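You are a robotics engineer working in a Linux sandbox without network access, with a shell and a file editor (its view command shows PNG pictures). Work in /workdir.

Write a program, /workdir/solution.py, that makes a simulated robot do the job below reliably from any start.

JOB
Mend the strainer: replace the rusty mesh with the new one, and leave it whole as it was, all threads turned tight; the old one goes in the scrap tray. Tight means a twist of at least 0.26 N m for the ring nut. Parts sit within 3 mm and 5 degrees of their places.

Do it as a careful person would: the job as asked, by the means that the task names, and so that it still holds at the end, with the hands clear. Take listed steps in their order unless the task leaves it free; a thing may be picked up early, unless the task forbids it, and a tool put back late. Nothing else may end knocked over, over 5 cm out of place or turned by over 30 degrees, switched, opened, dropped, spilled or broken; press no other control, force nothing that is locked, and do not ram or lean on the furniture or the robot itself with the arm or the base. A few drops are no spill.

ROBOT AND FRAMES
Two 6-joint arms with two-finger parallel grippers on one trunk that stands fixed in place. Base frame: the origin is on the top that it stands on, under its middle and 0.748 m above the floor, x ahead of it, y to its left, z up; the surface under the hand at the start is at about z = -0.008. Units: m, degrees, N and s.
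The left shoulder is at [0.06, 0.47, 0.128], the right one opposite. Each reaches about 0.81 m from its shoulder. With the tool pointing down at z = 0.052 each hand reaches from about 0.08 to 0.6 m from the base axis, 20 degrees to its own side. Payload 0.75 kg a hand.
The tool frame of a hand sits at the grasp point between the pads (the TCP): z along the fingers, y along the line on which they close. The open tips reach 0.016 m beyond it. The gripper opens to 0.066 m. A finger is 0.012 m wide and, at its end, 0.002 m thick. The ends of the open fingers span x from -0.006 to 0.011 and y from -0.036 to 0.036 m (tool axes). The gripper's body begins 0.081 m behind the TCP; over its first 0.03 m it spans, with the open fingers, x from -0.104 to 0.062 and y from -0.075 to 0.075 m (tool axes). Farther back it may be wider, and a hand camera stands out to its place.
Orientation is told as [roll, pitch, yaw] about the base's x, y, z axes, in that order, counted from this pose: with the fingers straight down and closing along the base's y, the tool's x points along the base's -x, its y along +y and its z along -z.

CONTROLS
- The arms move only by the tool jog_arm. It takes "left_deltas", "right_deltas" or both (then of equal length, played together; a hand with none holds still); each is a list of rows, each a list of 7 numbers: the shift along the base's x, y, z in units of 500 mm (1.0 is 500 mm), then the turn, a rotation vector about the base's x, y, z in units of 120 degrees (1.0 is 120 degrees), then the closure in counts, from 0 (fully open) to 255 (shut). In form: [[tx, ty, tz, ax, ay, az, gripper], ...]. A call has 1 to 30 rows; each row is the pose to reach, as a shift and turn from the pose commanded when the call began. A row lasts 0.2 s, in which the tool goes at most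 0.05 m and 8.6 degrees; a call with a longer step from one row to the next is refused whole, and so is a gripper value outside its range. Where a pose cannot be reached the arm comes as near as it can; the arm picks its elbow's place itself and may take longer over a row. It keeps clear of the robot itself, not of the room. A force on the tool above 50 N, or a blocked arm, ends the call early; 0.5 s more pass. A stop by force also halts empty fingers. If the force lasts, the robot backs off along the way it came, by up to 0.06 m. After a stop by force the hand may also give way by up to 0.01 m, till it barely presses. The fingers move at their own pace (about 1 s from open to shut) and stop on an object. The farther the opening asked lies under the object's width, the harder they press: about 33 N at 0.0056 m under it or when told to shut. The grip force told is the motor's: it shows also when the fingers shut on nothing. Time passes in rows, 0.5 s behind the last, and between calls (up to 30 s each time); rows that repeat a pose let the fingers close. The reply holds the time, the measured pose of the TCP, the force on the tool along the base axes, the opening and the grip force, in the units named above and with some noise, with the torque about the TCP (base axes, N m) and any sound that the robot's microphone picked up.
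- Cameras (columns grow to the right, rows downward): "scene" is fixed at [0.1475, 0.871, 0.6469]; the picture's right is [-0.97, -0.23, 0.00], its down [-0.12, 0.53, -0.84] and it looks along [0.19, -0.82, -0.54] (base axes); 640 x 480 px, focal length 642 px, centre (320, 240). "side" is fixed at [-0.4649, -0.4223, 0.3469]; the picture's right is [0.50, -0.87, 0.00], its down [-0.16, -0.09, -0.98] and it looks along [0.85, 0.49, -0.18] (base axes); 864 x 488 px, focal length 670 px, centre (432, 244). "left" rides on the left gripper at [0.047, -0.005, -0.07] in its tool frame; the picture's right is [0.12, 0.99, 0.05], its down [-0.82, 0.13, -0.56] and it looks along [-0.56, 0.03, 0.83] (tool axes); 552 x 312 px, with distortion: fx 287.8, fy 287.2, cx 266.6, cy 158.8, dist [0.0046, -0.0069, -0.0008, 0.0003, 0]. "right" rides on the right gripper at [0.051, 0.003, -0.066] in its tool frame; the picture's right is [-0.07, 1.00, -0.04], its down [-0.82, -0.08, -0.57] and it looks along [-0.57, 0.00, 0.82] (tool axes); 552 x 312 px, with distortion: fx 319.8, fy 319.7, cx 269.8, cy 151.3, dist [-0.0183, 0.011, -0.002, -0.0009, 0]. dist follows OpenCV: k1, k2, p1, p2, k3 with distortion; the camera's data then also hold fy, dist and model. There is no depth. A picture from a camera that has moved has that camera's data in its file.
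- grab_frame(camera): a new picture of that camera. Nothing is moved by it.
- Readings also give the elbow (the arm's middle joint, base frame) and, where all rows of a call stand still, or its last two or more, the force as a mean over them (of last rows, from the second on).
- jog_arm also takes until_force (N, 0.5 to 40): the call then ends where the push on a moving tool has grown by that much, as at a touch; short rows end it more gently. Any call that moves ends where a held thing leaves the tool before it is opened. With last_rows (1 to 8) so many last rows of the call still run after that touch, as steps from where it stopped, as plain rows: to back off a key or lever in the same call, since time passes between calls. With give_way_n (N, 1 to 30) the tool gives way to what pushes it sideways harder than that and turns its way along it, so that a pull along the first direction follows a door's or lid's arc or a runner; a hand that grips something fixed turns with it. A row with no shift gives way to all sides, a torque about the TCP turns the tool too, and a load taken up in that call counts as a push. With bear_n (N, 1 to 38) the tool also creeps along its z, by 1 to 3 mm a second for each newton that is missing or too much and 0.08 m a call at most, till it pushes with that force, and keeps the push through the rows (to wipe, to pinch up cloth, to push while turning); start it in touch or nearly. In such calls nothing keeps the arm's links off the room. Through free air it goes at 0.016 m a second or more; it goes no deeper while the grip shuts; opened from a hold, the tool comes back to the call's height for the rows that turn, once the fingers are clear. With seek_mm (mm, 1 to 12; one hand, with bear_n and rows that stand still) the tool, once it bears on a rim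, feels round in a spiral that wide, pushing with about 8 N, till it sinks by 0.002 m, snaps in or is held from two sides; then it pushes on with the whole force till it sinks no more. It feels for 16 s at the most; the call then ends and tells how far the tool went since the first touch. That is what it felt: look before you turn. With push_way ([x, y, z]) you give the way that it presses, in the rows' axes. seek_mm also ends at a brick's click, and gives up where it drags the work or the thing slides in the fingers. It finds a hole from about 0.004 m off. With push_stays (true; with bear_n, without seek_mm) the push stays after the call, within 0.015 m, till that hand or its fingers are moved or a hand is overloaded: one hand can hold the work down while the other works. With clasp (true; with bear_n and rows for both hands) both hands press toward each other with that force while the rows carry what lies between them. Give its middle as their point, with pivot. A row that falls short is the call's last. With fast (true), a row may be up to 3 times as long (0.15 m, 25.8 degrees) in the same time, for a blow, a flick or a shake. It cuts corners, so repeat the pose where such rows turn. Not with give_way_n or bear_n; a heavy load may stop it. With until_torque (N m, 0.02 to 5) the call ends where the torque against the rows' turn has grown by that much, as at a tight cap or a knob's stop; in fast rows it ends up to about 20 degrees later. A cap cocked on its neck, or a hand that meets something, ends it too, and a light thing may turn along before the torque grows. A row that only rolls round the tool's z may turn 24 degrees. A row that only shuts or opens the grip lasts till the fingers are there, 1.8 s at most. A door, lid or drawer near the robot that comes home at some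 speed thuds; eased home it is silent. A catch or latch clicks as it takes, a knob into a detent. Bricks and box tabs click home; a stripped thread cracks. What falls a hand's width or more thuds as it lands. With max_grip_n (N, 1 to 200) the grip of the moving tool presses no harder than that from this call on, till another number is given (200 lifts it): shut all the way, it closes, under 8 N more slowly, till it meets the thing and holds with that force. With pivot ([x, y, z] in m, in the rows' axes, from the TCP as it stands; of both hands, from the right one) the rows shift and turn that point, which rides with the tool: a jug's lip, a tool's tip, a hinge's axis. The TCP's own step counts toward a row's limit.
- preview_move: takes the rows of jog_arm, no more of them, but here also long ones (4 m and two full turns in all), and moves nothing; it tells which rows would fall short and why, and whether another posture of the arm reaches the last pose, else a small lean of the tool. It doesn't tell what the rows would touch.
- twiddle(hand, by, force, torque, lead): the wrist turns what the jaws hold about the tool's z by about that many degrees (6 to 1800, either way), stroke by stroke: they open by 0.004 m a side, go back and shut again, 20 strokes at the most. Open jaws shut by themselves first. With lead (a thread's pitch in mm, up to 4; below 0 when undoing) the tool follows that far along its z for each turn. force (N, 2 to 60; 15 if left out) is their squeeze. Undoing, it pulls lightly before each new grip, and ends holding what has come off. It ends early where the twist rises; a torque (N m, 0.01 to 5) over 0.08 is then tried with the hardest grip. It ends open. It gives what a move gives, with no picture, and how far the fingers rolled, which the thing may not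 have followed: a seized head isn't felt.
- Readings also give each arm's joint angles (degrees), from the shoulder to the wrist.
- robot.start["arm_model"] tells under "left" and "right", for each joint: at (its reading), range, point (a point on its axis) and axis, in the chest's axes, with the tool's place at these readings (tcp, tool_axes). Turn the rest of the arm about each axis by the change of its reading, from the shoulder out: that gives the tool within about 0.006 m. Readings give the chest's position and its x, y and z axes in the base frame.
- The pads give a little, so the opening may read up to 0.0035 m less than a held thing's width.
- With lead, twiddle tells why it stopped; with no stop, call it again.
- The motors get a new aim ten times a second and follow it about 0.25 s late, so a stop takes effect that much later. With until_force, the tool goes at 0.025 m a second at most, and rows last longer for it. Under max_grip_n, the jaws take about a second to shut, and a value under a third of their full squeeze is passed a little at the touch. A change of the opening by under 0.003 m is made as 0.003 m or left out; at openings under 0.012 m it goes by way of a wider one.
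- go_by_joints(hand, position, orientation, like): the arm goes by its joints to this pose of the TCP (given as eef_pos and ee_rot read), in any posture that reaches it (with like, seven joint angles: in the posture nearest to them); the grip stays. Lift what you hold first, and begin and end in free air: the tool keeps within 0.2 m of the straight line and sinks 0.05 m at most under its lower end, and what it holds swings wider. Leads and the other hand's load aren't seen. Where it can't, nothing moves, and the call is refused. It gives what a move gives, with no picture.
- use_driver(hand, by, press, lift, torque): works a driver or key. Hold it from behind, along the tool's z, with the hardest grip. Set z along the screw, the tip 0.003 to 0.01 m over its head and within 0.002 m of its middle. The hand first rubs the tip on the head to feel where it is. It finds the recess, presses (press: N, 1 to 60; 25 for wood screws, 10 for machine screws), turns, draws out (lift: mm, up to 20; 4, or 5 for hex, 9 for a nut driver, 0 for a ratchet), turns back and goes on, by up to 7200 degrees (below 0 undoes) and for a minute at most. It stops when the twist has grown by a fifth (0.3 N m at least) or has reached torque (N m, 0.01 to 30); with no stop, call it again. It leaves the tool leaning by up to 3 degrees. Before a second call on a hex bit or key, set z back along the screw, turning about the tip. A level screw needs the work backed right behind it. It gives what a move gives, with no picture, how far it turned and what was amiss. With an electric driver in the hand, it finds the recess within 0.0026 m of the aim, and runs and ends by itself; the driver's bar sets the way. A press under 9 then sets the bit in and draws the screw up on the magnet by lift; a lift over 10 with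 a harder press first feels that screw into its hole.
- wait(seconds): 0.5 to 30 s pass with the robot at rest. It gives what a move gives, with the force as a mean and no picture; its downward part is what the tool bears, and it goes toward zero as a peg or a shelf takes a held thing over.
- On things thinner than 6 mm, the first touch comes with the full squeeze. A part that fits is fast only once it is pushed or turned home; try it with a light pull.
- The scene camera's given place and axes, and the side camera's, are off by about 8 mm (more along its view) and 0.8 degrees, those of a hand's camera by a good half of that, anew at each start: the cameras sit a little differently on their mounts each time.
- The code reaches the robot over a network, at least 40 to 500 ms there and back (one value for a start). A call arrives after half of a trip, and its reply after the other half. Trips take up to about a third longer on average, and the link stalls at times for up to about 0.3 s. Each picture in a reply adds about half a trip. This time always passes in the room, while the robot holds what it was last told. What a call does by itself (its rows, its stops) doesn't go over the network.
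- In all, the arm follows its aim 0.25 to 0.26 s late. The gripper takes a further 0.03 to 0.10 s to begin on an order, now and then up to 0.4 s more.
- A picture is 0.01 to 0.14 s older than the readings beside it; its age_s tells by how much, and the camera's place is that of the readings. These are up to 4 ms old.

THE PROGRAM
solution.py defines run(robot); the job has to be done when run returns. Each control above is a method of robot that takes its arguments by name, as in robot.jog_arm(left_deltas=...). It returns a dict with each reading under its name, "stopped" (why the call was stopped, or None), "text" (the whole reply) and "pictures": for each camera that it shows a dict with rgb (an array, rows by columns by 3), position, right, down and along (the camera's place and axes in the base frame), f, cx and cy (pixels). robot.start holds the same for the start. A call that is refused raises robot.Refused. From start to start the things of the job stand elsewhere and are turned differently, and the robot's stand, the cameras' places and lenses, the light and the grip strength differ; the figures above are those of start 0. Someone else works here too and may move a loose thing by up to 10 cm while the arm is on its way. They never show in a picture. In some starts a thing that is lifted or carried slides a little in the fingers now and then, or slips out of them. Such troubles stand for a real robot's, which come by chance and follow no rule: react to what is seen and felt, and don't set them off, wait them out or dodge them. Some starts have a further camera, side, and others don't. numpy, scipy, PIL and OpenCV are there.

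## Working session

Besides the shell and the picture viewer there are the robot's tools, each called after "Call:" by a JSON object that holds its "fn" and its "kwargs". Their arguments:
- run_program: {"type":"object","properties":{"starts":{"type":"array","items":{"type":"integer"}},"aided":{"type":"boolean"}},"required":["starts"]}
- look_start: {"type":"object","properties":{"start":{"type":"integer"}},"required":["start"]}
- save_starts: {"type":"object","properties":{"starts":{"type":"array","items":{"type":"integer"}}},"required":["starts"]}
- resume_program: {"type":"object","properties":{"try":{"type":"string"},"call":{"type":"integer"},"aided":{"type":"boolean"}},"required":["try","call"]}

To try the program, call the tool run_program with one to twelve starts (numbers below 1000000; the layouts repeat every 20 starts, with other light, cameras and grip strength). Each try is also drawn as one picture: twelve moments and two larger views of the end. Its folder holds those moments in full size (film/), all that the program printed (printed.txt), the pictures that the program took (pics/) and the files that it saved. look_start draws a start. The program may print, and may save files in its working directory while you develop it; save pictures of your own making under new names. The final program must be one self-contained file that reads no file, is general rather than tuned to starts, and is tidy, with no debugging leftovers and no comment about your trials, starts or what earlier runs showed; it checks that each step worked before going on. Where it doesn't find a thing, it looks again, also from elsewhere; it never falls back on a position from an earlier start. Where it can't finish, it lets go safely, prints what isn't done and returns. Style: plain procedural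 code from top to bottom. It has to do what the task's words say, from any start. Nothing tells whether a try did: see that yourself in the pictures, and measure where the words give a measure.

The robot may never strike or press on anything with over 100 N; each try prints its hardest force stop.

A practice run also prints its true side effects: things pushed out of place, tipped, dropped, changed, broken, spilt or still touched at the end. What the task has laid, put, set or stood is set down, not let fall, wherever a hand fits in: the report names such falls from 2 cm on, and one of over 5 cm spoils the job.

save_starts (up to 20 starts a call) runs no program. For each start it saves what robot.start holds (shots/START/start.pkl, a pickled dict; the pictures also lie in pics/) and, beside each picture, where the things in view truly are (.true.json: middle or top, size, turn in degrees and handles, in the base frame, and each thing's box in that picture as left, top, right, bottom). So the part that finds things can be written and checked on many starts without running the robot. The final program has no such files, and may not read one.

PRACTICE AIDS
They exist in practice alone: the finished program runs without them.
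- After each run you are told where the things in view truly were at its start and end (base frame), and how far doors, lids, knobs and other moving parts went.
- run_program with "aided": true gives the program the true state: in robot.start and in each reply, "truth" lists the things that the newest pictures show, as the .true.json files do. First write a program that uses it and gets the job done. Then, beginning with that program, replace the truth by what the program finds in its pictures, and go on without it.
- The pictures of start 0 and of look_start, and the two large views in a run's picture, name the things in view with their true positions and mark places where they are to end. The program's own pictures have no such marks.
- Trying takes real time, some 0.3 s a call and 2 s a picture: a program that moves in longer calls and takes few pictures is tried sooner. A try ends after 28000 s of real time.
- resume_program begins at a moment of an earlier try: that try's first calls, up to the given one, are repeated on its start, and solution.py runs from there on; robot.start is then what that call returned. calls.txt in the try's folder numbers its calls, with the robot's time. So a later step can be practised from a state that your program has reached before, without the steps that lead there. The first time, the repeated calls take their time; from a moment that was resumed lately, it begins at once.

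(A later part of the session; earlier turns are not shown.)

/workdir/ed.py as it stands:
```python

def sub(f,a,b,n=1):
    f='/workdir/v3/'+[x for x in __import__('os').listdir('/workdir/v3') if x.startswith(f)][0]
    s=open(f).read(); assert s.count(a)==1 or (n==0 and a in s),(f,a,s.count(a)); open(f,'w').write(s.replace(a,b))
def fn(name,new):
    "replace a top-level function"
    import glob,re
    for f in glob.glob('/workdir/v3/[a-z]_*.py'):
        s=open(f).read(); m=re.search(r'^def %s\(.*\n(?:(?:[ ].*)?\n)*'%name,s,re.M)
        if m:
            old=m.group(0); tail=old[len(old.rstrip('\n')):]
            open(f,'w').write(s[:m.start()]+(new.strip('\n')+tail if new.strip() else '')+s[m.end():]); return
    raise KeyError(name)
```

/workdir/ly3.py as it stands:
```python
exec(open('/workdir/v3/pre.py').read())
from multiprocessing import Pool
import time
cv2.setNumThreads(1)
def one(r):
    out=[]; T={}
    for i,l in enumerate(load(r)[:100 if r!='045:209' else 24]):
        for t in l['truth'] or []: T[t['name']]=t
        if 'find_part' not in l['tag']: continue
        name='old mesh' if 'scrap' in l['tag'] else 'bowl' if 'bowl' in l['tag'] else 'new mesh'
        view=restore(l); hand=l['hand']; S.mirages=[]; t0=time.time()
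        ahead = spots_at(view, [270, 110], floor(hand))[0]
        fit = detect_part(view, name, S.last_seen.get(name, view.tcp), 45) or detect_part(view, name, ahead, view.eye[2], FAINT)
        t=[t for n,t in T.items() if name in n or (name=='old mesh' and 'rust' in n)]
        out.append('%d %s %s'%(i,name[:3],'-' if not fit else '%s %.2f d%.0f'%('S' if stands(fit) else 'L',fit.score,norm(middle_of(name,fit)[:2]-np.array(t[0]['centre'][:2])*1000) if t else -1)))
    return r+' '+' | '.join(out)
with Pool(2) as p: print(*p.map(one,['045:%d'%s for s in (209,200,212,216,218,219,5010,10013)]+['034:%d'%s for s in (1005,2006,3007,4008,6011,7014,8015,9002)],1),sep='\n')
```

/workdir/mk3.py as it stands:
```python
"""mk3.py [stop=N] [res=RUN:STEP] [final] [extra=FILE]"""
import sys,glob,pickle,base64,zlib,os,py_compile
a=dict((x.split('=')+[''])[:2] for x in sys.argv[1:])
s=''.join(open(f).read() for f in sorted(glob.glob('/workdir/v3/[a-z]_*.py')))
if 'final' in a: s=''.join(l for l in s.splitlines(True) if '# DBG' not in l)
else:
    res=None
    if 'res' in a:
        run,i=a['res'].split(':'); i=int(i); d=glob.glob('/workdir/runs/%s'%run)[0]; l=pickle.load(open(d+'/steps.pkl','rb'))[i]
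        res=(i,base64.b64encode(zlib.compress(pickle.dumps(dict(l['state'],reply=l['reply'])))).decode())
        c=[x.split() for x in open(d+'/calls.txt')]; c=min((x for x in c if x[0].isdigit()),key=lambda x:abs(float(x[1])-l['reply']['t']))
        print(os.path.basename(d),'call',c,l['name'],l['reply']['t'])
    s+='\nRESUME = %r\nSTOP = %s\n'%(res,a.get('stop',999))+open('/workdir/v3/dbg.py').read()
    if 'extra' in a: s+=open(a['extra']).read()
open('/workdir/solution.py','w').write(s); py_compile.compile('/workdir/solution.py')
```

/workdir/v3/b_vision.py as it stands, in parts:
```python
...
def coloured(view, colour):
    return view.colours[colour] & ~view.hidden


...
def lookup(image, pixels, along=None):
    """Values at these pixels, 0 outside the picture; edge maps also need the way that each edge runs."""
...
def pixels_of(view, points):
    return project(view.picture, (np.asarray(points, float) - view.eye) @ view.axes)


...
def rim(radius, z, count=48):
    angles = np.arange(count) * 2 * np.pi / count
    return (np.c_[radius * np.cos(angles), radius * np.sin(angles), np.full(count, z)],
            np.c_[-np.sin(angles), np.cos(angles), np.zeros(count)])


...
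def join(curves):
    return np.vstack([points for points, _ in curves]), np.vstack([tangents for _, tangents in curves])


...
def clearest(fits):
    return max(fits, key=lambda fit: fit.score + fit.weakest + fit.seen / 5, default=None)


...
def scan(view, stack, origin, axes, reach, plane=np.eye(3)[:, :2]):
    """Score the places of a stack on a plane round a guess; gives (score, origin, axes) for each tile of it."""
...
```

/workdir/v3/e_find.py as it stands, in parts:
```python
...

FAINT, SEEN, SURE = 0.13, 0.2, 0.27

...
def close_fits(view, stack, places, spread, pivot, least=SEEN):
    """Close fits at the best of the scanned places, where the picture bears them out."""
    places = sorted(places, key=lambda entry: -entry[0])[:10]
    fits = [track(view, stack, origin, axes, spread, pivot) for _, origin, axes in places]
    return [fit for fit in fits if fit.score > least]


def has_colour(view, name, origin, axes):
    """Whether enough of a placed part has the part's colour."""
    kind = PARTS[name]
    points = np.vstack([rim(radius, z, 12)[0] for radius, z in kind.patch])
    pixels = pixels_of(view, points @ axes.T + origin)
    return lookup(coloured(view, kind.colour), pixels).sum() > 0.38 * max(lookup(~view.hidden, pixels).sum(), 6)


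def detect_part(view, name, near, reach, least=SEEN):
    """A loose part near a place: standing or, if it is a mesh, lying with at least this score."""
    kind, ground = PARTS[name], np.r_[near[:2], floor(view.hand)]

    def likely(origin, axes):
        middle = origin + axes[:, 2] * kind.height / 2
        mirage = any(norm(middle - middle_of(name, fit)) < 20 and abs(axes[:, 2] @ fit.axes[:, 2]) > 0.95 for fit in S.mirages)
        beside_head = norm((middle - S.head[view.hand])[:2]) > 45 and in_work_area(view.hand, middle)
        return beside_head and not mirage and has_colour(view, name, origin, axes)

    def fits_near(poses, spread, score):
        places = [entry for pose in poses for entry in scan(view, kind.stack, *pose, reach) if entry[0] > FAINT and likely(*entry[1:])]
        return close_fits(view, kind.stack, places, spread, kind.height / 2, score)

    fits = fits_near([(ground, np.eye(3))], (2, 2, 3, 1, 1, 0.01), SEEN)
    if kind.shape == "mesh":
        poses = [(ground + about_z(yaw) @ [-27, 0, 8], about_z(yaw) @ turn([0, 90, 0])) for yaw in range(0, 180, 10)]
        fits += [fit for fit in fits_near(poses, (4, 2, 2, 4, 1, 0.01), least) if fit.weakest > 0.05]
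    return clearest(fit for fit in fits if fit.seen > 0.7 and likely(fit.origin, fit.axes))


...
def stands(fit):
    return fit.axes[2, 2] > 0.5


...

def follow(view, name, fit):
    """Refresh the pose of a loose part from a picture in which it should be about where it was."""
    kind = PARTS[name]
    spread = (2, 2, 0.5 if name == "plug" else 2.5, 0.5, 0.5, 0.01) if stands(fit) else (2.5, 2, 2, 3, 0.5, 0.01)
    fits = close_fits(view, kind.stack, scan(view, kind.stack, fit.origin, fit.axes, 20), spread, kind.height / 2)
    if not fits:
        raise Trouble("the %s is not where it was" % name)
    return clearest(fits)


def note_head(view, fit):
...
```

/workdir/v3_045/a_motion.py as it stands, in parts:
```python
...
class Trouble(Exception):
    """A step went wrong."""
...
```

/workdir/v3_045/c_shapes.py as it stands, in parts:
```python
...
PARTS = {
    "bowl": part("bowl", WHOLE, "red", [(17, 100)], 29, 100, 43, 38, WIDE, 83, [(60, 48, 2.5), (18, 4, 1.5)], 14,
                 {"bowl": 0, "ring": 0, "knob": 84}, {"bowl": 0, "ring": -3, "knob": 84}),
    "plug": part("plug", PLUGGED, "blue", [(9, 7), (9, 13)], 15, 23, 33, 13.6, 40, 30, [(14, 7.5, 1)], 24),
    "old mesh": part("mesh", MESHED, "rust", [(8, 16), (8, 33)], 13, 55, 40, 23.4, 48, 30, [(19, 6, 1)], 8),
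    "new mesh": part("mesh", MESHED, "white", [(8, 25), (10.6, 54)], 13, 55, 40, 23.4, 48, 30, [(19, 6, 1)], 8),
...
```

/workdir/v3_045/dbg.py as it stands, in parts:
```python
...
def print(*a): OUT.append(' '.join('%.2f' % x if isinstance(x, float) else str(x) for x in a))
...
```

View /tmp/m.png

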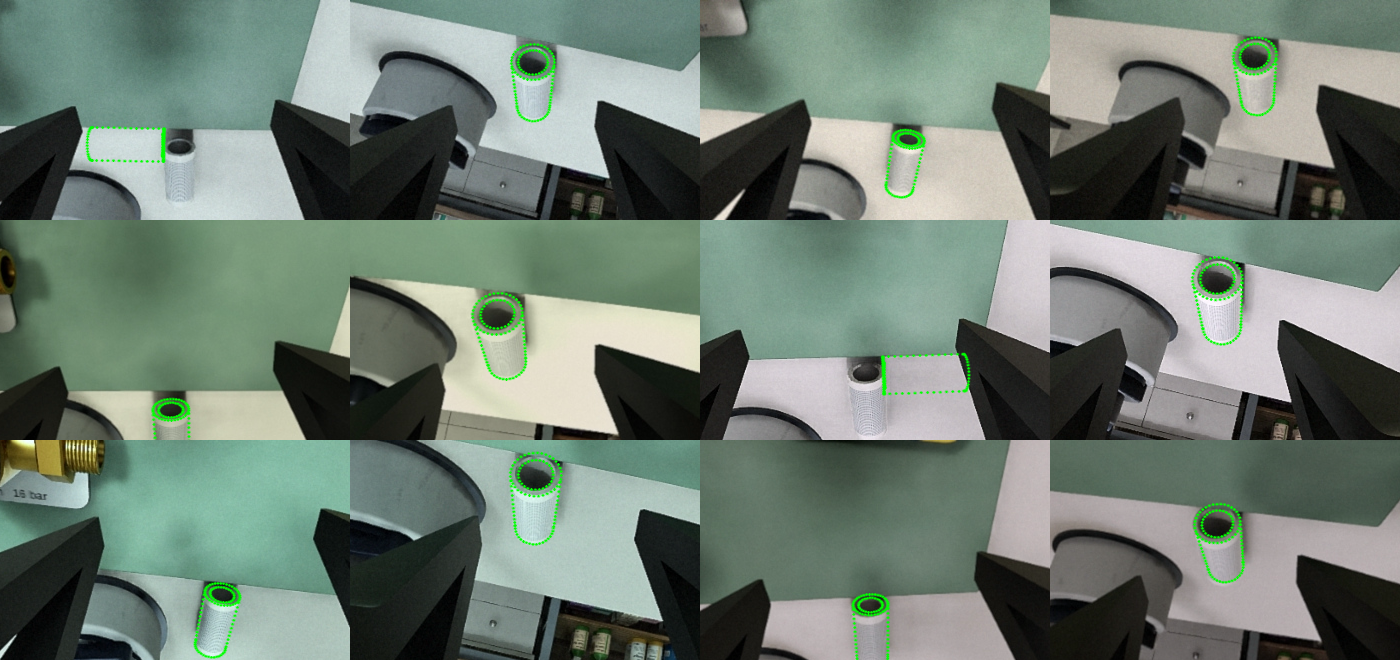

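```bash
cd /workdir && python3 - <<'E'
from ed import *
sub('e_','FAINT, SEEN, SURE = 0.13, 0.2, 0.27','FAINT, DIM, SEEN, SURE = 0.13, 0.16, 0.2, 0.27')
sub('e_','def detect_part(view, name, near, reach, least=SEEN):','def detect_part(view, name, near, reach, least=DIM):')
sub('e_','[:2]) > 45 and in_work_area','[:2]) > 53 and in_work_area')
fn('has_colour','''
def has_colour(view, name, origin, axes):
    """Whether enough of a placed part has the part's colour."""
    kind = PARTS[name]
    patch, share = (kind.patch, 0.38) if axes[2, 2] > 0.5 else ([(8, 0.3 * kind.height), (8, 0.7 * kind.height)], 0.7)
    pixels = pixels_of(view, np.vstack([rim(radius, z, 12)[0] for radius, z in patch]) @ axes.T + origin)
    return lookup(coloured(view, kind.colour), pixels).sum() > share * max(lookup(~view.hidden, pixels).sum(), 6)
''')
fn('follow','''
def follow(view, name, fit):
    """Refresh the pose of a loose part from a picture in which it should be about where it was."""
    kind = PARTS[name]
    spread, least = ((2, 2, 0.5 if name == "plug" else 2.5, 0.5, 0.5, 0.01), SEEN) if stands(fit) else ((2.5, 2, 2, 3, 0.5, 0.01), DIM)
    fits = close_fits(view, kind.stack, scan(view, kind.stack, fit.origin, fit.axes, 20), spread, kind.height / 2, least)
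    if not fits:
        raise Trouble("the %s is not where it was" % name)
    return clearest(fits)
''')
E
python3 mk3.py; sed -i "s/\['045:%d'%s for s in (209,200,212,216,218,219,5010,10013)\]+\['034:%d'%s for s in (1005,2006,3007,4008,6011,7014,8015,9002)\]/['045:209','045:212','045:10013','034:1005']+['046:%d'%s for s in (209,229,232,249,252,269)]/" ly3.py; python3 ly3.py
```

```text
045:209 7 new - | 8 new - | 9 new - | 10 new - | 11 new - | 12 new - | 13 new L 0.21 d2 | 14 new L 0.16 d0 | 15 new L 0.26 d4 | 16 new L 0.25 d4 | 17 new - | 18 new - | 19 new - | 20 new - | 21 new - | 22 new L 0.18 d3 | 23 new L 0.14 d3
045:212 7 new L 0.22 d7 | 8 new L 0.40 d6 | 29 new S 0.37 d3 | 76 old S 0.37 d3 | 77 new S 0.37 d3 | 99 bow S 0.38 d3
045:10013 7 new L 0.20 d29 | 8 new S 0.27 d8 | 53 old S 0.36 d8 | 54 new S 0.27 d6 | 75 bow S 0.38 d4
034:1005 7 new - | 8 new - | 9 new S 0.41 d8 | 10 new S 0.40 d7 | 56 old S 0.41 d5 | 57 new S 0.40 d6 | 78 bow S 0.36 d7
046:209 7 new - | 8 new - | 9 new - | 10 new L 0.26 d2 | 30 new S 0.38 d2
046:229 7 new - | 8 new - | 9 new L 0.18 d2 | 10 new L 0.19 d2 | 31 new S 0.37 d1
046:232 7 new L 0.16 d11 | 8 new L 0.34 d5 | 28 new S 0.41 d4
046:249 7 new - | 8 new - | 9 new - | 10 new L 0.23 d2 | 11 new L 0.21 d3 | 31 new S 0.38 d2
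046:252 7 new - | 8 new L 0.16 d20 | 9 new L 0.23 d1 | 30 new S 0.40 d4
046:269 7 new - | 8 new - | 9 new - | 10 new L 0.18 d1 | 11 new L 0.25 d4 | 33 new S 0.39 d1
```

Call:
{"fn": "run_program", "kwargs": {"starts": [219,213,217,214,215,211,208,207,205,204,203,201], "aided": true}}

```text
start 219: the program ran to its end; ended at 814 s after 696 calls; force stops 0; side effects: none; picture: runs/047_start219/film.png
truly, at the start (base frame, m): new mesh middle [0.203, -0.164, 0.027], turned -163.0 degrees; swirl plug middle [0.264, -0.016, 0.103], turned -88.0 degrees; strainer bowl middle [0.264, -0.016, 0.097], turned -88.0 degrees; ring nut middle [0.264, -0.016, 0.056], turned -88.0 degrees; drain knob middle [0.264, -0.016, 0.141], turned -88.0 degrees; rusty mesh middle [0.264, -0.016, 0.073], turned -88.0 degrees; scrap top [0.35, -0.191, 0.003], turned -114.0 degrees; strainer head middle [0.264, -0.016, 0.029], turned -88.0 degrees; strainer board middle [0.313, -0.029, -0.005], turned -96.0 degrees; scrap tray middle [0.35, -0.191, 0.01], turned -114.0 degrees; teal t-shirt middle [0.581, -0.232, 0.023], its own corners (two of the hem, then the upper outer ends) [[0.66, -0.236, -0.007], [0.587, -0.237, -0.007], [0.542, -0.129, -0.008], [0.627, -0.315, -0.008]], the middle of its top edge [0.499, -0.201, -0.004], 20% lying open; folded teal t-shirt middle [0.514, -0.511, 0.027], turned 85.0 degrees; folded teal t-shirt middle [0.513, -0.505, 0.005], turned 83.0 degrees; linen tray middle [0.515, -0.508, -0.003], turned 84.0 degrees; strainer leaflet middle [0.624, 0.149, 0.124], turned -92.0 degrees
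truly, at the end (base frame, m): new mesh middle [0.261, -0.024, 0.073], turned 139.0 degrees; swirl plug middle [0.261, -0.024, 0.103], turned -104.0 degrees; strainer bowl middle [0.26, -0.024, 0.097], turned -86.0 degrees; ring nut middle [0.26, -0.024, 0.056], turned -34.0 degrees; drain knob middle [0.26, -0.024, 0.141], turned -86.0 degrees; rusty mesh middle [0.348, -0.187, 0.031], turned 146.0 degrees; scrap top [0.35, -0.193, 0.003], turned -114.0 degrees; scrap tray middle [0.35, -0.193, 0.01], turned -114.0 degrees; strainer head middle [0.26, -0.024, 0.029], turned -87.0 degrees; strainer board middle [0.313, -0.03, -0.005], turned -96.0 degrees; folded teal t-shirt middle [0.514, -0.511, 0.027], turned 85.0 degrees; folded teal t-shirt middle [0.513, -0.505, 0.005], turned 83.0 degrees; linen tray middle [0.515, -0.508, -0.003], turned 84.0 degrees; teal t-shirt middle [0.581, -0.232, 0.023], its own corners (two of the hem, then the upper outer ends) [[0.66, -0.236, -0.007], [0.587, -0.237, -0.007], [0.542, -0.129, -0.008], [0.627, -0.315, -0.008]], the middle of its top edge [0.499, -0.201, -0.004], 20% lying open
 steps 11 t 814.2 L 124 M 572

start 213: the program ran to its end; ended at 839 s after 730 calls; force stops 0; side effects: none; picture: runs/047_start213/film.png
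truly, at the start (base frame, m): new mesh middle [0.098, 0.081, 0.031], turned 114.0 degrees; swirl plug middle [0.163, 0.027, 0.107], turned -101.0 degrees; strainer bowl middle [0.163, 0.027, 0.101], turned -101.0 degrees; ring nut middle [0.163, 0.027, 0.06], turned -101.0 degrees; drain knob middle [0.163, 0.027, 0.144], turned -101.0 degrees; rusty mesh middle [0.163, 0.027, 0.077], turned -101.0 degrees; scrap top [0.198, -0.122, 0.007], turned -160.0 degrees; scrap tray middle [0.198, -0.122, 0.014], turned -160.0 degrees; strainer head middle [0.163, 0.027, 0.033], turned -101.0 degrees; strainer board middle [0.232, 0.026, -0.001], turned -101.0 degrees; strainer leaflet middle [0.55, 0.176, 0.128], turned -102.0 degrees; teal t-shirt middle [0.478, -0.202, 0.027], its own corners (two of the hem, then the upper outer ends) [[0.556, -0.213, -0.003], [0.484, -0.206, -0.004], [0.449, -0.095, -0.004], [0.516, -0.288, -0.004]], the middle of its top edge [0.4, -0.162, 0.0], 20% lying open
truly, at the end (base frame, m): new mesh middle [0.158, 0.038, 0.077], turned 103.0 degrees; swirl plug middle [0.159, 0.038, 0.107], turned -110.0 degrees; strainer bowl middle [0.159, 0.038, 0.101], turned -109.0 degrees; ring nut middle [0.159, 0.038, 0.059], turned -43.0 degrees; drain knob middle [0.159, 0.038, 0.144], turned -109.0 degrees; rusty mesh middle [0.188, -0.115, 0.035], turned 167.0 degrees; scrap top [0.197, -0.121, 0.007], turned -160.0 degrees; folded teal t-shirt middle [0.385, -0.472, 0.03], turned 79.0 degrees; folded teal t-shirt middle [0.385, -0.467, 0.009], turned 78.0 degrees; scrap tray middle [0.197, -0.121, 0.014], turned -160.0 degrees; linen tray middle [0.386, -0.469, 0.001], turned 79.0 degrees; teal t-shirt middle [0.478, -0.202, 0.027],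 its own corners (two of the hem, then the upper outer ends) [[0.556, -0.213, -0.003], [0.484, -0.206, -0.004], [0.449, -0.095, -0.004], [0.516, -0.288, -0.004]], the middle of its top edge [0.4, -0.162, 0.0], 20% lying open; strainer head middle [0.159, 0.038, 0.033], turned -104.0 degrees; strainer board middle [0.231, 0.027, -0.001], turned -102.0 degrees; strainer leaflet middle [0.55, 0.176, 0.128], turned -102.0 degrees
 steps 11 t 839.1 L 134 M 596

start 217: the program ran to its end; ended at 1329 s after 899 calls; force stops 0; side effects: none; picture: runs/047_start217/film.png
truly, at the start (base frame, m): new mesh middle [0.17, -0.206, 0.026], turned -156.0 degrees; swirl plug middle [0.215, 0.012, 0.103], turned -84.0 degrees; strainer bowl middle [0.215, 0.012, 0.096], turned -84.0 degrees; ring nut middle [0.215, 0.012, 0.055], turned -84.0 degrees; drain knob middle [0.215, 0.012, 0.14], turned -84.0 degrees; rusty mesh middle [0.215, 0.012, 0.072], turned -84.0 degrees; scrap top [0.334, -0.156, 0.003], turned 81.0 degrees; strainer head middle [0.215, 0.012, 0.029], turned -84.0 degrees; scrap tray middle [0.334, -0.156, 0.01], turned 81.0 degrees; strainer board middle [0.274, 0.001, -0.005], turned -90.0 degrees; strainer leaflet middle [0.547, 0.223, 0.123], turned -93.0 degrees; teal t-shirt middle [0.562, -0.173, 0.023], its own corners (two of the hem, then the upper outer ends) [[0.641, -0.168, -0.008], [0.569, -0.176, -0.008], [0.512, -0.074, -0.008], [0.617, -0.249, -0.008]], the middle of its top edge [0.478, -0.15, -0.004], 20% lying open; folded teal t-shirt middle [0.526, -0.456, 0.026], turned 91.0 degrees; folded teal t-shirt middle [0.524, -0.451, 0.005], turned 89.0 degrees
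truly, at the end (base frame, m): new mesh middle [0.214, 0.022, 0.072], turned 138.0 degrees; swirl plug middle [0.214, 0.022, 0.103], turned -96.0 degrees; strainer bowl middle [0.213, 0.022, 0.096], turned -80.0 degrees; ring nut middle [0.213, 0.022, 0.055], turned -26.0 degrees; drain knob middle [0.213, 0.022, 0.14], turned -46.0 degrees; rusty mesh middle [0.333, -0.143, 0.03], turned 155.0 degrees; scrap top [0.334, -0.154, 0.003], turned 81.0 degrees; scrap tray middle [0.334, -0.154, 0.01], turned 81.0 degrees; strainer head middle [0.213, 0.022, 0.029], turned -86.0 degrees; strainer leaflet middle [0.547, 0.223, 0.123], turned -93.0 degrees; folded teal t-shirt middle [0.526, -0.456, 0.026], turned 91.0 degrees; folded teal t-shirt middle [0.524, -0.451, 0.005], turned 89.0 degrees; strainer board middle [0.275, 0.003, -0.005], turned -90.0 degrees; linen tray middle [0.526, -0.453, -0.003], turned 90.0 degrees; teal t-shirt middle [0.562, -0.173, 0.023], its own corners (two of the hem, then the upper outer ends) [[0.641, -0.168, -0.008], [0.569, -0.176, -0.008], [0.512, -0.074, -0.008], [0.617, -0.249, -0.008]], the middle of its top edge [0.478, -0.15, -0.004], 20% lying open
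 steps 11 t 1328.3 L 156 M 743

start 214: the program ran to its end; ended at 1653 s after 1129 calls; force stops 0; side effects: none; picture: runs/047_start214/film.png
truly, at the start (base frame, m): new mesh middle [0.189, -0.121, 0.029], turned -48.0 degrees; swirl plug middle [0.288, -0.043, 0.105], turned -100.0 degrees; strainer bowl middle [0.288, -0.043, 0.099], turned -100.0 degrees; ring nut middle [0.288, -0.043, 0.058], turned -100.0 degrees; drain knob middle [0.288, -0.043, 0.143], turned -100.0 degrees; rusty mesh middle [0.288, -0.043, 0.075], turned -100.0 degrees; scrap top [0.384, -0.211, 0.005], turned 159.0 degrees; strainer head middle [0.288, -0.043, 0.031], turned -100.0 degrees; strainer board middle [0.343, -0.019, -0.003], turned -93.0 degrees; scrap tray middle [0.384, -0.211, 0.012], turned 159.0 degrees
truly, at the end (base frame, m): new mesh middle [0.277, -0.055, 0.075], turned -34.0 degrees; swirl plug middle [0.277, -0.055, 0.105], turned -100.0 degrees; strainer bowl middle [0.278, -0.055, 0.099], turned -21.0 degrees; ring nut middle [0.278, -0.055, 0.058], turned 16.0 degrees; drain knob middle [0.278, -0.055, 0.143], turned -21.0 degrees; rusty mesh middle [0.387, -0.215, 0.033], turned 55.0 degrees; scrap top [0.382, -0.213, 0.005], turned 159.0 degrees; scrap tray middle [0.382, -0.213, 0.012], turned 159.0 degrees; strainer head middle [0.278, -0.055, 0.031], turned -99.0 degrees; strainer board middle [0.341, -0.021, -0.003], turned -93.0 degrees
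Trouble: the fingers missed the bowl.
Trouble: the fingers missed the bowl.
Trouble: the fingers missed the bowl.
Trouble: the right arm was stopped: stopped in row 2 (right hand): the held thing left the tool; the commanded pose is now the measured one. steps 11 t 1652.8 L 199 M 926

start 215: the program ran to its end; ended at 976 s after 756 calls; force stops 0; side effects: none; picture: runs/047_start215/film.png
truly, at the start (base frame, m): new mesh middle [0.097, -0.242, 0.033], turned -20.0 degrees; swirl plug middle [0.169, -0.026, 0.11], turned -98.0 degrees; strainer bowl middle [0.169, -0.026, 0.103], turned -98.0 degrees; ring nut middle [0.169, -0.026, 0.062], turned -98.0 degrees; drain knob middle [0.169, -0.026, 0.147], turned -98.0 degrees; rusty mesh middle [0.169, -0.026, 0.079], turned -98.0 degrees; scrap top [0.278, -0.201, 0.01], turned 101.0 degrees; scrap tray middle [0.278, -0.201, 0.017], turned 101.0 degrees; teal t-shirt middle [0.492, -0.25, 0.03], its own corners (two of the hem, then the upper outer ends) [[0.571, -0.257, -0.001], [0.498, -0.254, -0.001], [0.457, -0.145, -0.001], [0.534, -0.334, -0.001]], the middle of its top edge [0.412, -0.214, 0.003], 20% lying open; folded teal t-shirt middle [0.414, -0.525, 0.033], turned 82.0 degrees; folded teal t-shirt middle [0.413, -0.519, 0.012], turned 81.0 degrees; linen tray middle [0.414, -0.522, 0.004], turned 82.0 degrees; strainer head middle [0.169, -0.026, 0.036], turned -98.0 degrees; strainer board middle [0.233, -0.035, 0.002], turned -98.0 degrees
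truly, at the end (base frame, m): new mesh middle [0.17, -0.037, 0.079], turned -113.0 degrees; swirl plug middle [0.17, -0.037, 0.11], turned -101.0 degrees; strainer bowl middle [0.17, -0.037, 0.103], turned -102.0 degrees; ring nut middle [0.17, -0.037, 0.062], turned -46.0 degrees; drain knob middle [0.17, -0.037, 0.147], turned -102.0 degrees; rusty mesh middle [0.275, -0.208, 0.037], turned 141.0 degrees; scrap top [0.278, -0.202, 0.01], turned 101.0 degrees; scrap tray middle [0.278, -0.202, 0.017], turned 101.0 degrees; folded teal t-shirt middle [0.414, -0.525, 0.033], turned 82.0 degrees; teal t-shirt middle [0.492, -0.25, 0.03], its own corners (two of the hem, then the upper outer ends) [[0.571, -0.257, -0.001], [0.498, -0.254, -0.001], [0.457, -0.145, -0.001], [0.534, -0.334, -0.001]], the middle of its top edge [0.412, -0.214, 0.003], 20% lying open; folded teal t-shirt middle [0.413, -0.519, 0.012], turned 81.0 degrees; strainer head middle [0.17, -0.037, 0.036], turned -104.0 degrees; linen tray middle [0.414, -0.522, 0.004], turned 82.0 degrees; strainer board middle [0.233, -0.036, 0.002], turned -98.0 degrees; strainer leaflet middle [0.554, 0.178, 0.13], turned -100.0 degrees
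 steps 11 t 975.8 L 137 M 619

start 211: the program ran to its end; ended at 847 s after 686 calls; force stops 0; side effects: none; picture: runs/047_start211/film.png
truly, at the start (base frame, m): new mesh middle [0.111, -0.169, 0.03], turned 177.0 degrees; swirl plug middle [0.207, -0.016, 0.106], turned -88.0 degrees; strainer bowl middle [0.207, -0.016, 0.1], turned -88.0 degrees; ring nut middle [0.207, -0.016, 0.058], turned -88.0 degrees; drain knob middle [0.207, -0.016, 0.143], turned -88.0 degrees; rusty mesh middle [0.207, -0.016, 0.076], turned -88.0 degrees; scrap top [0.28, -0.202, 0.006], turned 89.0 degrees; scrap tray middle [0.28, -0.202, 0.013], turned 89.0 degrees; teal t-shirt middle [0.506, -0.245, 0.026], its own corners (two of the hem, then the upper outer ends) [[0.585, -0.256, -0.005], [0.512, -0.25, -0.005], [0.477, -0.139, -0.005], [0.545, -0.331, -0.005]], the middle of its top edge [0.428, -0.207, -0.001], 20% lying open; folded teal t-shirt middle [0.416, -0.517, 0.029], turned 80.0 degrees; folded teal t-shirt middle [0.415, -0.511, 0.008], turned 78.0 degrees; linen tray middle [0.416, -0.514, 0.0], turned 79.0 degrees; strainer head middle [0.207, -0.016, 0.032], turned -88.0 degrees; strainer board middle [0.258, -0.019, -0.002], turned -101.0 degrees
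truly, at the end (base frame, m): new mesh middle [0.21, -0.033, 0.076], turned 94.0 degrees; swirl plug middle [0.211, -0.033, 0.106], turned -93.0 degrees; strainer bowl middle [0.21, -0.033, 0.1], turned -95.0 degrees; ring nut middle [0.21, -0.033, 0.058], turned -35.0 degrees; drain knob middle [0.21, -0.033, 0.143], turned -95.0 degrees; rusty mesh middle [0.283, -0.207, 0.034], turned 141.0 degrees; scrap top [0.28, -0.203, 0.006], turned 89.0 degrees; scrap tray middle [0.28, -0.203, 0.013], turned 89.0 degrees; folded teal t-shirt middle [0.416, -0.517, 0.029], turned 80.0 degrees; folded teal t-shirt middle [0.415, -0.511, 0.008], turned 78.0 degrees; linen tray middle [0.416, -0.514, 0.0], turned 79.0 degrees; strainer head middle [0.21, -0.033, 0.032], turned -93.0 degrees; teal t-shirt middle [0.506, -0.245, 0.026], its own corners (two of the hem, then the upper outer ends) [[0.585, -0.256, -0.005], [0.512, -0.25, -0.005], [0.477, -0.139, -0.005], [0.545, -0.331, -0.005]], the middle of its top edge [0.428, -0.207, -0.001], 20% lying open; strainer board middle [0.258, -0.02, -0.002], turned -101.0 degrees
 steps 11 t 846.8 L 117 M 569

start 208: the program ran to its end; ended at 1069 s after 920 calls; force stops 0; side effects: none; picture: runs/047_start208/film.png
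truly, at the start (base frame, m): new mesh middle [0.106, -0.172, 0.03], turned 66.0 degrees; swirl plug middle [0.171, -0.037, 0.107], turned -83.0 degrees; strainer bowl middle [0.171, -0.037, 0.1], turned -83.0 degrees; ring nut middle [0.171, -0.037, 0.059], turned -83.0 degrees; drain knob middle [0.171, -0.037, 0.144], turned -83.0 degrees; rusty mesh middle [0.171, -0.037, 0.076], turned -83.0 degrees; scrap top [0.24, -0.212, 0.007], turned -80.0 degrees; scrap tray middle [0.24, -0.212, 0.014], turned -80.0 degrees; strainer leaflet middle [0.511, 0.221, 0.127], turned -88.0 degrees; folded teal t-shirt middle [0.536, -0.446, 0.03], turned 97.0 degrees
truly, at the end (base frame, m): new mesh middle [0.176, -0.052, 0.076], turned -29.0 degrees; swirl plug middle [0.176, -0.052, 0.107], turned -102.0 degrees; strainer bowl middle [0.175, -0.052, 0.1], turned -94.0 degrees; ring nut middle [0.176, -0.052, 0.059], turned 24.0 degrees; drain knob middle [0.175, -0.052, 0.144], turned -94.0 degrees; rusty mesh middle [0.236, -0.215, 0.034], turned 146.0 degrees; scrap top [0.24, -0.214, 0.007], turned -80.0 degrees; scrap tray middle [0.24, -0.214, 0.014], turned -80.0 degrees; strainer leaflet middle [0.511, 0.221, 0.127], turned -88.0 degrees; strainer head middle [0.176, -0.052, 0.033], turned -93.0 degrees; strainer board middle [0.236, -0.021, -0.001], turned -83.0 degrees; folded teal t-shirt middle [0.536, -0.446, 0.03], turned 97.0 degrees; folded teal t-shirt middle [0.534, -0.441, 0.009], turned 96.0 degrees; linen tray middle [0.536, -0.443, 0.001], turned 96.0 degrees; teal t-shirt middle [0.541, -0.16, 0.027], its own corners (two of the hem, then the upper outer ends) [[0.619, -0.147, -0.004], [0.548, -0.163, -0.004], [0.481, -0.068, -0.004], [0.604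, -0.231, -0.004]], the middle of its top edge [0.455, -0.147, 0.0], 20% lying open
 steps 11 t 1069.0 L 164 M 756

start 207: the program ran to its end; ended at 998 s after 671 calls; force stops 0; side effects: none; picture: runs/047_start207/film.png
truly, at the start (base frame, m): new mesh middle [0.131, -0.065, 0.033], turned -40.0 degrees; swirl plug middle [0.205, 0.088, 0.11], turned -102.0 degrees; strainer bowl middle [0.205, 0.088, 0.103], turned -102.0 degrees; ring nut middle [0.205, 0.088, 0.062], turned -102.0 degrees; drain knob middle [0.205, 0.088, 0.147], turned -102.0 degrees; rusty mesh middle [0.205, 0.088, 0.079], turned -102.0 degrees; scrap top [0.311, -0.107, 0.01], turned 92.0 degrees; scrap tray middle [0.311, -0.107, 0.017], turned 92.0 degrees; strainer head middle [0.205, 0.088, 0.036], turned -102.0 degrees; strainer board middle [0.259, 0.076, 0.002], turned -91.0 degrees; strainer leaflet middle [0.534, 0.332, 0.13], turned -91.0 degrees; teal t-shirt middle [0.544, -0.102, 0.03], its own corners (two of the hem, then the upper outer ends) [[0.623, -0.098, -0.001], [0.551, -0.105, -0.001], [0.496, -0.003, -0.001], [0.598, -0.179, -0.001]], the middle of its top edge [0.46, -0.078, 0.003], 20% lying open
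truly, at the end (base frame, m): new mesh middle [0.188, 0.093, 0.079], turned -84.0 degrees; swirl plug middle [0.189, 0.093, 0.11], turned -108.0 degrees; strainer bowl middle [0.189, 0.094, 0.103], turned -112.0 degrees; ring nut middle [0.189, 0.094, 0.062], turned -76.0 degrees; drain knob middle [0.189, 0.094, 0.147], turned -112.0 degrees; rusty mesh middle [0.313, -0.106, 0.037], turned 151.0 degrees; scrap top [0.311, -0.106, 0.01], turned 92.0 degrees; strainer head middle [0.189, 0.094, 0.036], turned -112.0 degrees; scrap tray middle [0.311, -0.106, 0.017], turned 92.0 degrees; strainer board middle [0.259, 0.076, 0.002], turned -91.0 degrees; strainer leaflet middle [0.534, 0.332, 0.13], turned -91.0 degrees; folded teal t-shirt middle [0.504, -0.385, 0.033], turned 90.0 degrees; folded teal t-shirt middle [0.503, -0.38, 0.012], turned 89.0 degrees; linen tray middle [0.504, -0.382, 0.004], turned 89.0 degrees
 steps 11 t 997.9 L 121 M 550

start 205: the program ran to its end; ended at 976 s after 724 calls; force stops 0; side effects: none; picture: runs/047_start205/film.png
truly, at the start (base frame, m): new mesh middle [0.122, -0.185, 0.028], turned 155.0 degrees; swirl plug middle [0.2, 0.042, 0.105], turned -102.0 degrees; strainer bowl middle [0.2, 0.042, 0.098], turned -102.0 degrees; ring nut middle [0.2, 0.042, 0.057], turned -102.0 degrees; drain knob middle [0.2, 0.042, 0.142], turned -102.0 degrees; rusty mesh middle [0.2, 0.042, 0.074], turned -102.0 degrees; scrap top [0.28, -0.145, 0.005], turned 17.0 degrees; strainer head middle [0.2, 0.042, 0.031], turned -102.0 degrees; scrap tray middle [0.28, -0.145, 0.012], turned 17.0 degrees; strainer board middle [0.263, 0.028, -0.003], turned -102.0 degrees; strainer leaflet middle [0.584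, 0.165, 0.125], turned -106.0 degrees; teal t-shirt middle [0.506, -0.204, 0.025], its own corners (two of the hem, then the upper outer ends) [[0.585, -0.217, -0.006], [0.512, -0.209, -0.006], [0.479, -0.097, -0.006], [0.543, -0.291, -0.006]], the middle of its top edge [0.429, -0.164, -0.002], 20% lying open
truly, at the end (base frame, m): new mesh middle [0.194, 0.055, 0.074], turned 57.0 degrees; swirl plug middle [0.194, 0.055, 0.105], turned -107.0 degrees; strainer bowl middle [0.194, 0.055, 0.098], turned -92.0 degrees; ring nut middle [0.194, 0.055, 0.057], turned -55.0 degrees; drain knob middle [0.194, 0.055, 0.142], turned -92.0 degrees; rusty mesh middle [0.277, -0.134, 0.032], turned 152.0 degrees; scrap top [0.279, -0.144, 0.005], turned 17.0 degrees; scrap tray middle [0.279, -0.144, 0.012], turned 17.0 degrees; folded teal t-shirt middle [0.41, -0.473, 0.028], turned 78.0 degrees; folded teal t-shirt middle [0.409, -0.468, 0.007], turned 77.0 degrees; linen tray middle [0.41, -0.47, -0.001], turned 78.0 degrees; strainer head middle [0.194, 0.055, 0.031], turned -106.0 degrees; teal t-shirt middle [0.506, -0.204, 0.025], its own corners (two of the hem, then the upper outer ends) [[0.585, -0.217, -0.006], [0.512, -0.209, -0.006], [0.479, -0.097, -0.006], [0.543, -0.291, -0.006]], the middle of its top edge [0.429, -0.164, -0.002], 20% lying open; strainer board middle [0.263, 0.028, -0.003], turned -102.0 degrees; strainer leaflet middle [0.584, 0.165, 0.125], turned -106.0 degrees
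 steps 11 t 975.7 L 134 M 590

start 204: the program ran to its end; ended at 796 s after 670 calls; force stops 0; side effects: none; picture: runs/047_start204/film.png
truly, at the start (base frame, m): new mesh middle [0.171, -0.18, 0.028], turned -144.0 degrees; swirl plug middle [0.239, 0.008, 0.104], turned -105.0 degrees; strainer bowl middle [0.239, 0.008, 0.098], turned -105.0 degrees; ring nut middle [0.239, 0.008, 0.057], turned -105.0 degrees; drain knob middle [0.239, 0.008, 0.141], turned -105.0 degrees; rusty mesh middle [0.239, 0.008, 0.074], turned -105.0 degrees; scrap top [0.287, -0.153, 0.004], turned 2.0 degrees; strainer head middle [0.239, 0.008, 0.03], turned -105.0 degrees; scrap tray middle [0.287, -0.153, 0.011], turned 2.0 degrees; strainer board middle [0.302, 0.014, -0.004], turned -96.0 degrees; teal t-shirt middle [0.568, -0.19, 0.024], its own corners (two of the hem, then the upper outer ends) [[0.647, -0.194, -0.006], [0.575, -0.194, -0.007], [0.53, -0.087, -0.007], [0.614, -0.272, -0.007]], the middle of its top edge [0.487, -0.158, -0.003], 20% lying open; strainer leaflet middle [0.616, 0.18, 0.125], turned -93.0 degrees; folded teal t-shirt middle [0.501, -0.468, 0.027], turned 85.0 degrees
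truly, at the end (base frame, m): new mesh middle [0.249, 0.027, 0.074], turned 176.0 degrees; swirl plug middle [0.249, 0.026, 0.104], turned -100.0 degrees; strainer bowl middle [0.249, 0.027, 0.098], turned -85.0 degrees; ring nut middle [0.249, 0.027, 0.057], turned -55.0 degrees; drain knob middle [0.249, 0.027, 0.141], turned -85.0 degrees; rusty mesh middle [0.286, -0.14, 0.032], turned 158.0 degrees; scrap top [0.287, -0.151, 0.004], turned 2.0 degrees; scrap tray middle [0.287, -0.151, 0.011], turned 2.0 degrees; strainer head middle [0.249, 0.027, 0.03], turned -91.0 degrees; folded teal t-shirt middle [0.501, -0.468, 0.027], turned 85.0 degrees; folded teal t-shirt middle [0.5, -0.462, 0.006], turned 83.0 degrees; linen tray middle [0.501, -0.465, -0.002], turned 84.0 degrees; strainer board middle [0.302, 0.016, -0.004], turned -96.0 degrees; teal t-shirt middle [0.568, -0.19, 0.024], its own corners (two of the hem, then the upper outer ends) [[0.647, -0.194, -0.006], [0.575, -0.194, -0.007], [0.53, -0.087, -0.007], [0.614, -0.272, -0.007]], the middle of its top edge [0.487, -0.158, -0.003], 20% lying open
 steps 11 t 796.4 L 118 M 552

start 203: the program ran to its end; ended at 1057 s after 771 calls; force stops 0; side effects: none; picture: runs/047_start203/film.png
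truly, at the start (base frame, m): new mesh middle [0.17, 0.067, 0.029], turned 51.0 degrees; swirl plug middle [0.259, 0.061, 0.105], turned -91.0 degrees; strainer bowl middle [0.259, 0.061, 0.099], turned -91.0 degrees; ring nut middle [0.259, 0.061, 0.057], turned -91.0 degrees; drain knob middle [0.259, 0.061, 0.142], turned -91.0 degrees; rusty mesh middle [0.259, 0.061, 0.075], turned -91.0 degrees; scrap top [0.374, -0.094, 0.005], turned -16.0 degrees; strainer head middle [0.259, 0.061, 0.031], turned -91.0 degrees; scrap tray middle [0.374, -0.094, 0.012], turned -16.0 degrees; strainer board middle [0.316, 0.061, -0.003], turned -85.0 degrees; strainer leaflet middle [0.59, 0.322, 0.126], turned -78.0 degrees; teal t-shirt middle [0.617, -0.088, 0.025], its own corners (two of the hem, then the upper outer ends) [[0.696, -0.076, -0.006], [0.625, -0.091, -0.006], [0.56, 0.006, -0.006], [0.679, -0.16, -0.006]], the middle of its top edge [0.532, -0.072, -0.002], 20% lying open
truly, at the end (base frame, m): new mesh middle [0.263, 0.071, 0.075], turned 115.0 degrees; swirl plug middle [0.264, 0.072, 0.105], turned -96.0 degrees; strainer bowl middle [0.263, 0.071, 0.099], turned -82.0 degrees; ring nut middle [0.263, 0.071, 0.057], turned -16.0 degrees; drain knob middle [0.263, 0.071, 0.142], turned -82.0 degrees; rusty mesh middle [0.378, -0.092, 0.033], turned 152.0 degrees; scrap top [0.374, -0.093, 0.005], turned -16.0 degrees; strainer head middle [0.263, 0.071, 0.031], turned -85.0 degrees; strainer board middle [0.317, 0.062, -0.003], turned -85.0 degrees; scrap tray middle [0.374, -0.093, 0.012], turned -16.0 degrees; strainer leaflet middle [0.59, 0.322, 0.126], turned -78.0 degrees
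 steps 11 t 1057.3 L 137 M 634

start 201: the program ran to its end; ended at 774 s after 673 calls; force stops 0; side effects: none; picture: runs/047_start201/film.png
truly, at the start (base frame, m): new mesh middle [0.253, -0.095, 0.035], turned 156.0 degrees; swirl plug middle [0.211, 0.106, 0.112], turned -94.0 degrees; strainer bowl middle [0.211, 0.106, 0.105], turned -94.0 degrees; ring nut middle [0.211, 0.106, 0.064], turned -94.0 degrees; drain knob middle [0.211, 0.106, 0.149], turned -94.0 degrees; rusty mesh middle [0.211, 0.106, 0.081], turned -94.0 degrees; scrap top [0.361, -0.063, 0.012], turned 101.0 degrees; strainer head middle [0.211, 0.106, 0.038], turned -94.0 degrees; strainer board middle [0.282, 0.099, 0.004], turned -79.0 degrees; strainer leaflet middle [0.529, 0.331, 0.132], turned -85.0 degrees; scrap tray middle [0.361, -0.063, 0.019], turned 101.0 degrees
truly, at the end (base frame, m): new mesh middle [0.206, 0.114, 0.081], turned -169.0 degrees; swirl plug middle [0.207, 0.114, 0.112], turned -98.0 degrees; strainer bowl middle [0.207, 0.114, 0.105], turned -98.0 degrees; ring nut middle [0.207, 0.114, 0.064], turned -40.0 degrees; drain knob middle [0.207, 0.114, 0.149], turned -98.0 degrees; rusty mesh middle [0.362, -0.057, 0.039], turned 151.0 degrees; scrap top [0.36, -0.062, 0.012], turned 101.0 degrees; strainer head middle [0.207, 0.114, 0.038], turned -98.0 degrees; strainer board middle [0.282, 0.101, 0.004], turned -79.0 degrees; strainer leaflet middle [0.529, 0.331, 0.132], turned -85.0 degrees; scrap tray middle [0.36, -0.062, 0.019], turned 101.0 degrees
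 steps 11 t 773.6 L 129 M 544
```

```bash
cd /workdir && cat > rs.py <<'E'
import sys,glob,re
for d in sorted(glob.glob('/workdir/runs/%s_*'%sys.argv[1])):
    t=open(d+'/out.txt').read().split('\n'); o=[]; last=None
    for x in t:
        w=x.split()
        if not w: continue
        if w[0]!='tight' and last: o.append(last); last=None
        if w[0]=='tight': last='T%s/%s@%.0f'%(w[1],w[2],float(w[6]))
        elif w[0]=='pinch': o.append('P%d'%(len(w)-1))
        elif w[0]=='grip': o.append('g')
        elif w[0]=='SLID': o.append('SLID '+' '.join(w[1:]))
        elif w[0] in('Trouble:','!!','Not'): o.append('['+' '.join(w)[:90]+']')
        elif w[0][0]=='#': o.append(w[0])
    print(d.split('start')[1],re.sub(r'g (?=g)','g',' '.join(o)))
E
python3 rs.py 047
```

```text
201 #0 #1 ggggg #2 #3 #4 #5 #6 #7 #8 #9 gggg P8 P2 P3 P1 g T0.49/0.06@1082 #10
203 #0 #1 ggggg #2 #3 #4 #5 #6 #7 #8 #9 gggg P1 P7 P8 P3 P1 g T0.35/0.06@1071 g T0.39/0.05@1102 #10
204 #0 #1 ggggg SLID bowl [-0.3 -0.1 8.3] #2 #3 #4 #5 #6 #7 #8 #9 gggg P4 P1 g T0.53/0.04@1072 #10
205 #0 #1 ggggg #2 #3 #4 #5 #6 #7 #8 #9 gggg P10 P8 P2 P1 g T0.67/0.05@1105 #10
207 #0 #1 ggggg #2 #3 #4 #5 #6 #7 #8 #9 gggg P1 P5 P1 g T0.68/0.05@1101 #10
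208 #0 #1 ggggg #2 #3 #4 #5 #6 #7 #8 #9 gggg P3 P12 P5 P4 P4 P7 P1 g T0.55/0.05@1074 #10
211 #0 #1 ggggg #2 #3 #4 #5 #6 #7 #8 #9 gggg P4 P2 P1 g T0.56/0.06@1076 #10
213 #0 #1 ggggg #2 #3 #4 #5 #6 #7 #8 #9 gggg P5 P2 P1 g T0.79/0.05@1089 #10
214 #0 #1 ggggg #2 #3 #4 #5 #6 #7 #8 [Trouble: the fingers missed the bowl.] [Trouble: the fingers missed the bowl.] [Trouble: the fingers missed the bowl.] SLID bowl [ 1.9 -0.4 4. ] #9 gggg P1 [!! 1068.50 right screw/centre_bowl/pinch_bowl/grip/nudge stopped in row 2 (right hand): th] P12 P1 g T0.49/0.04@1156 P1 P9 P8 P2 P1 g [!! 1429.20 right screw/tighten/grip_ring/grip/nudge stopped in row 2 (right hand): the hel] [Trouble: the right arm was stopped: stopped in row 2 (right hand): the held thing left the] P4 P8 P3 P1 g T0.54/0.05@1104 #10
215 #0 #1 ggggg #2 #3 #4 #5 #6 #7 #8 #9 gggg P2 P12 P2 P6 P1 g T0.53/0.04@1078 #10
217 #0 #1 ggggg #2 #3 #4 #5 #6 #7 #8 #9 gggg P8 P12 P1 g T0.49/0.04@1150 P1 P8 P7 P1 g T0.61/0.04@1067 #10
219 #0 #1 ggggg #2 #3 #4 #5 #6 #7 #8 #9 gggg P2 P7 P1 g T0.49/0.11@1058 #10
```

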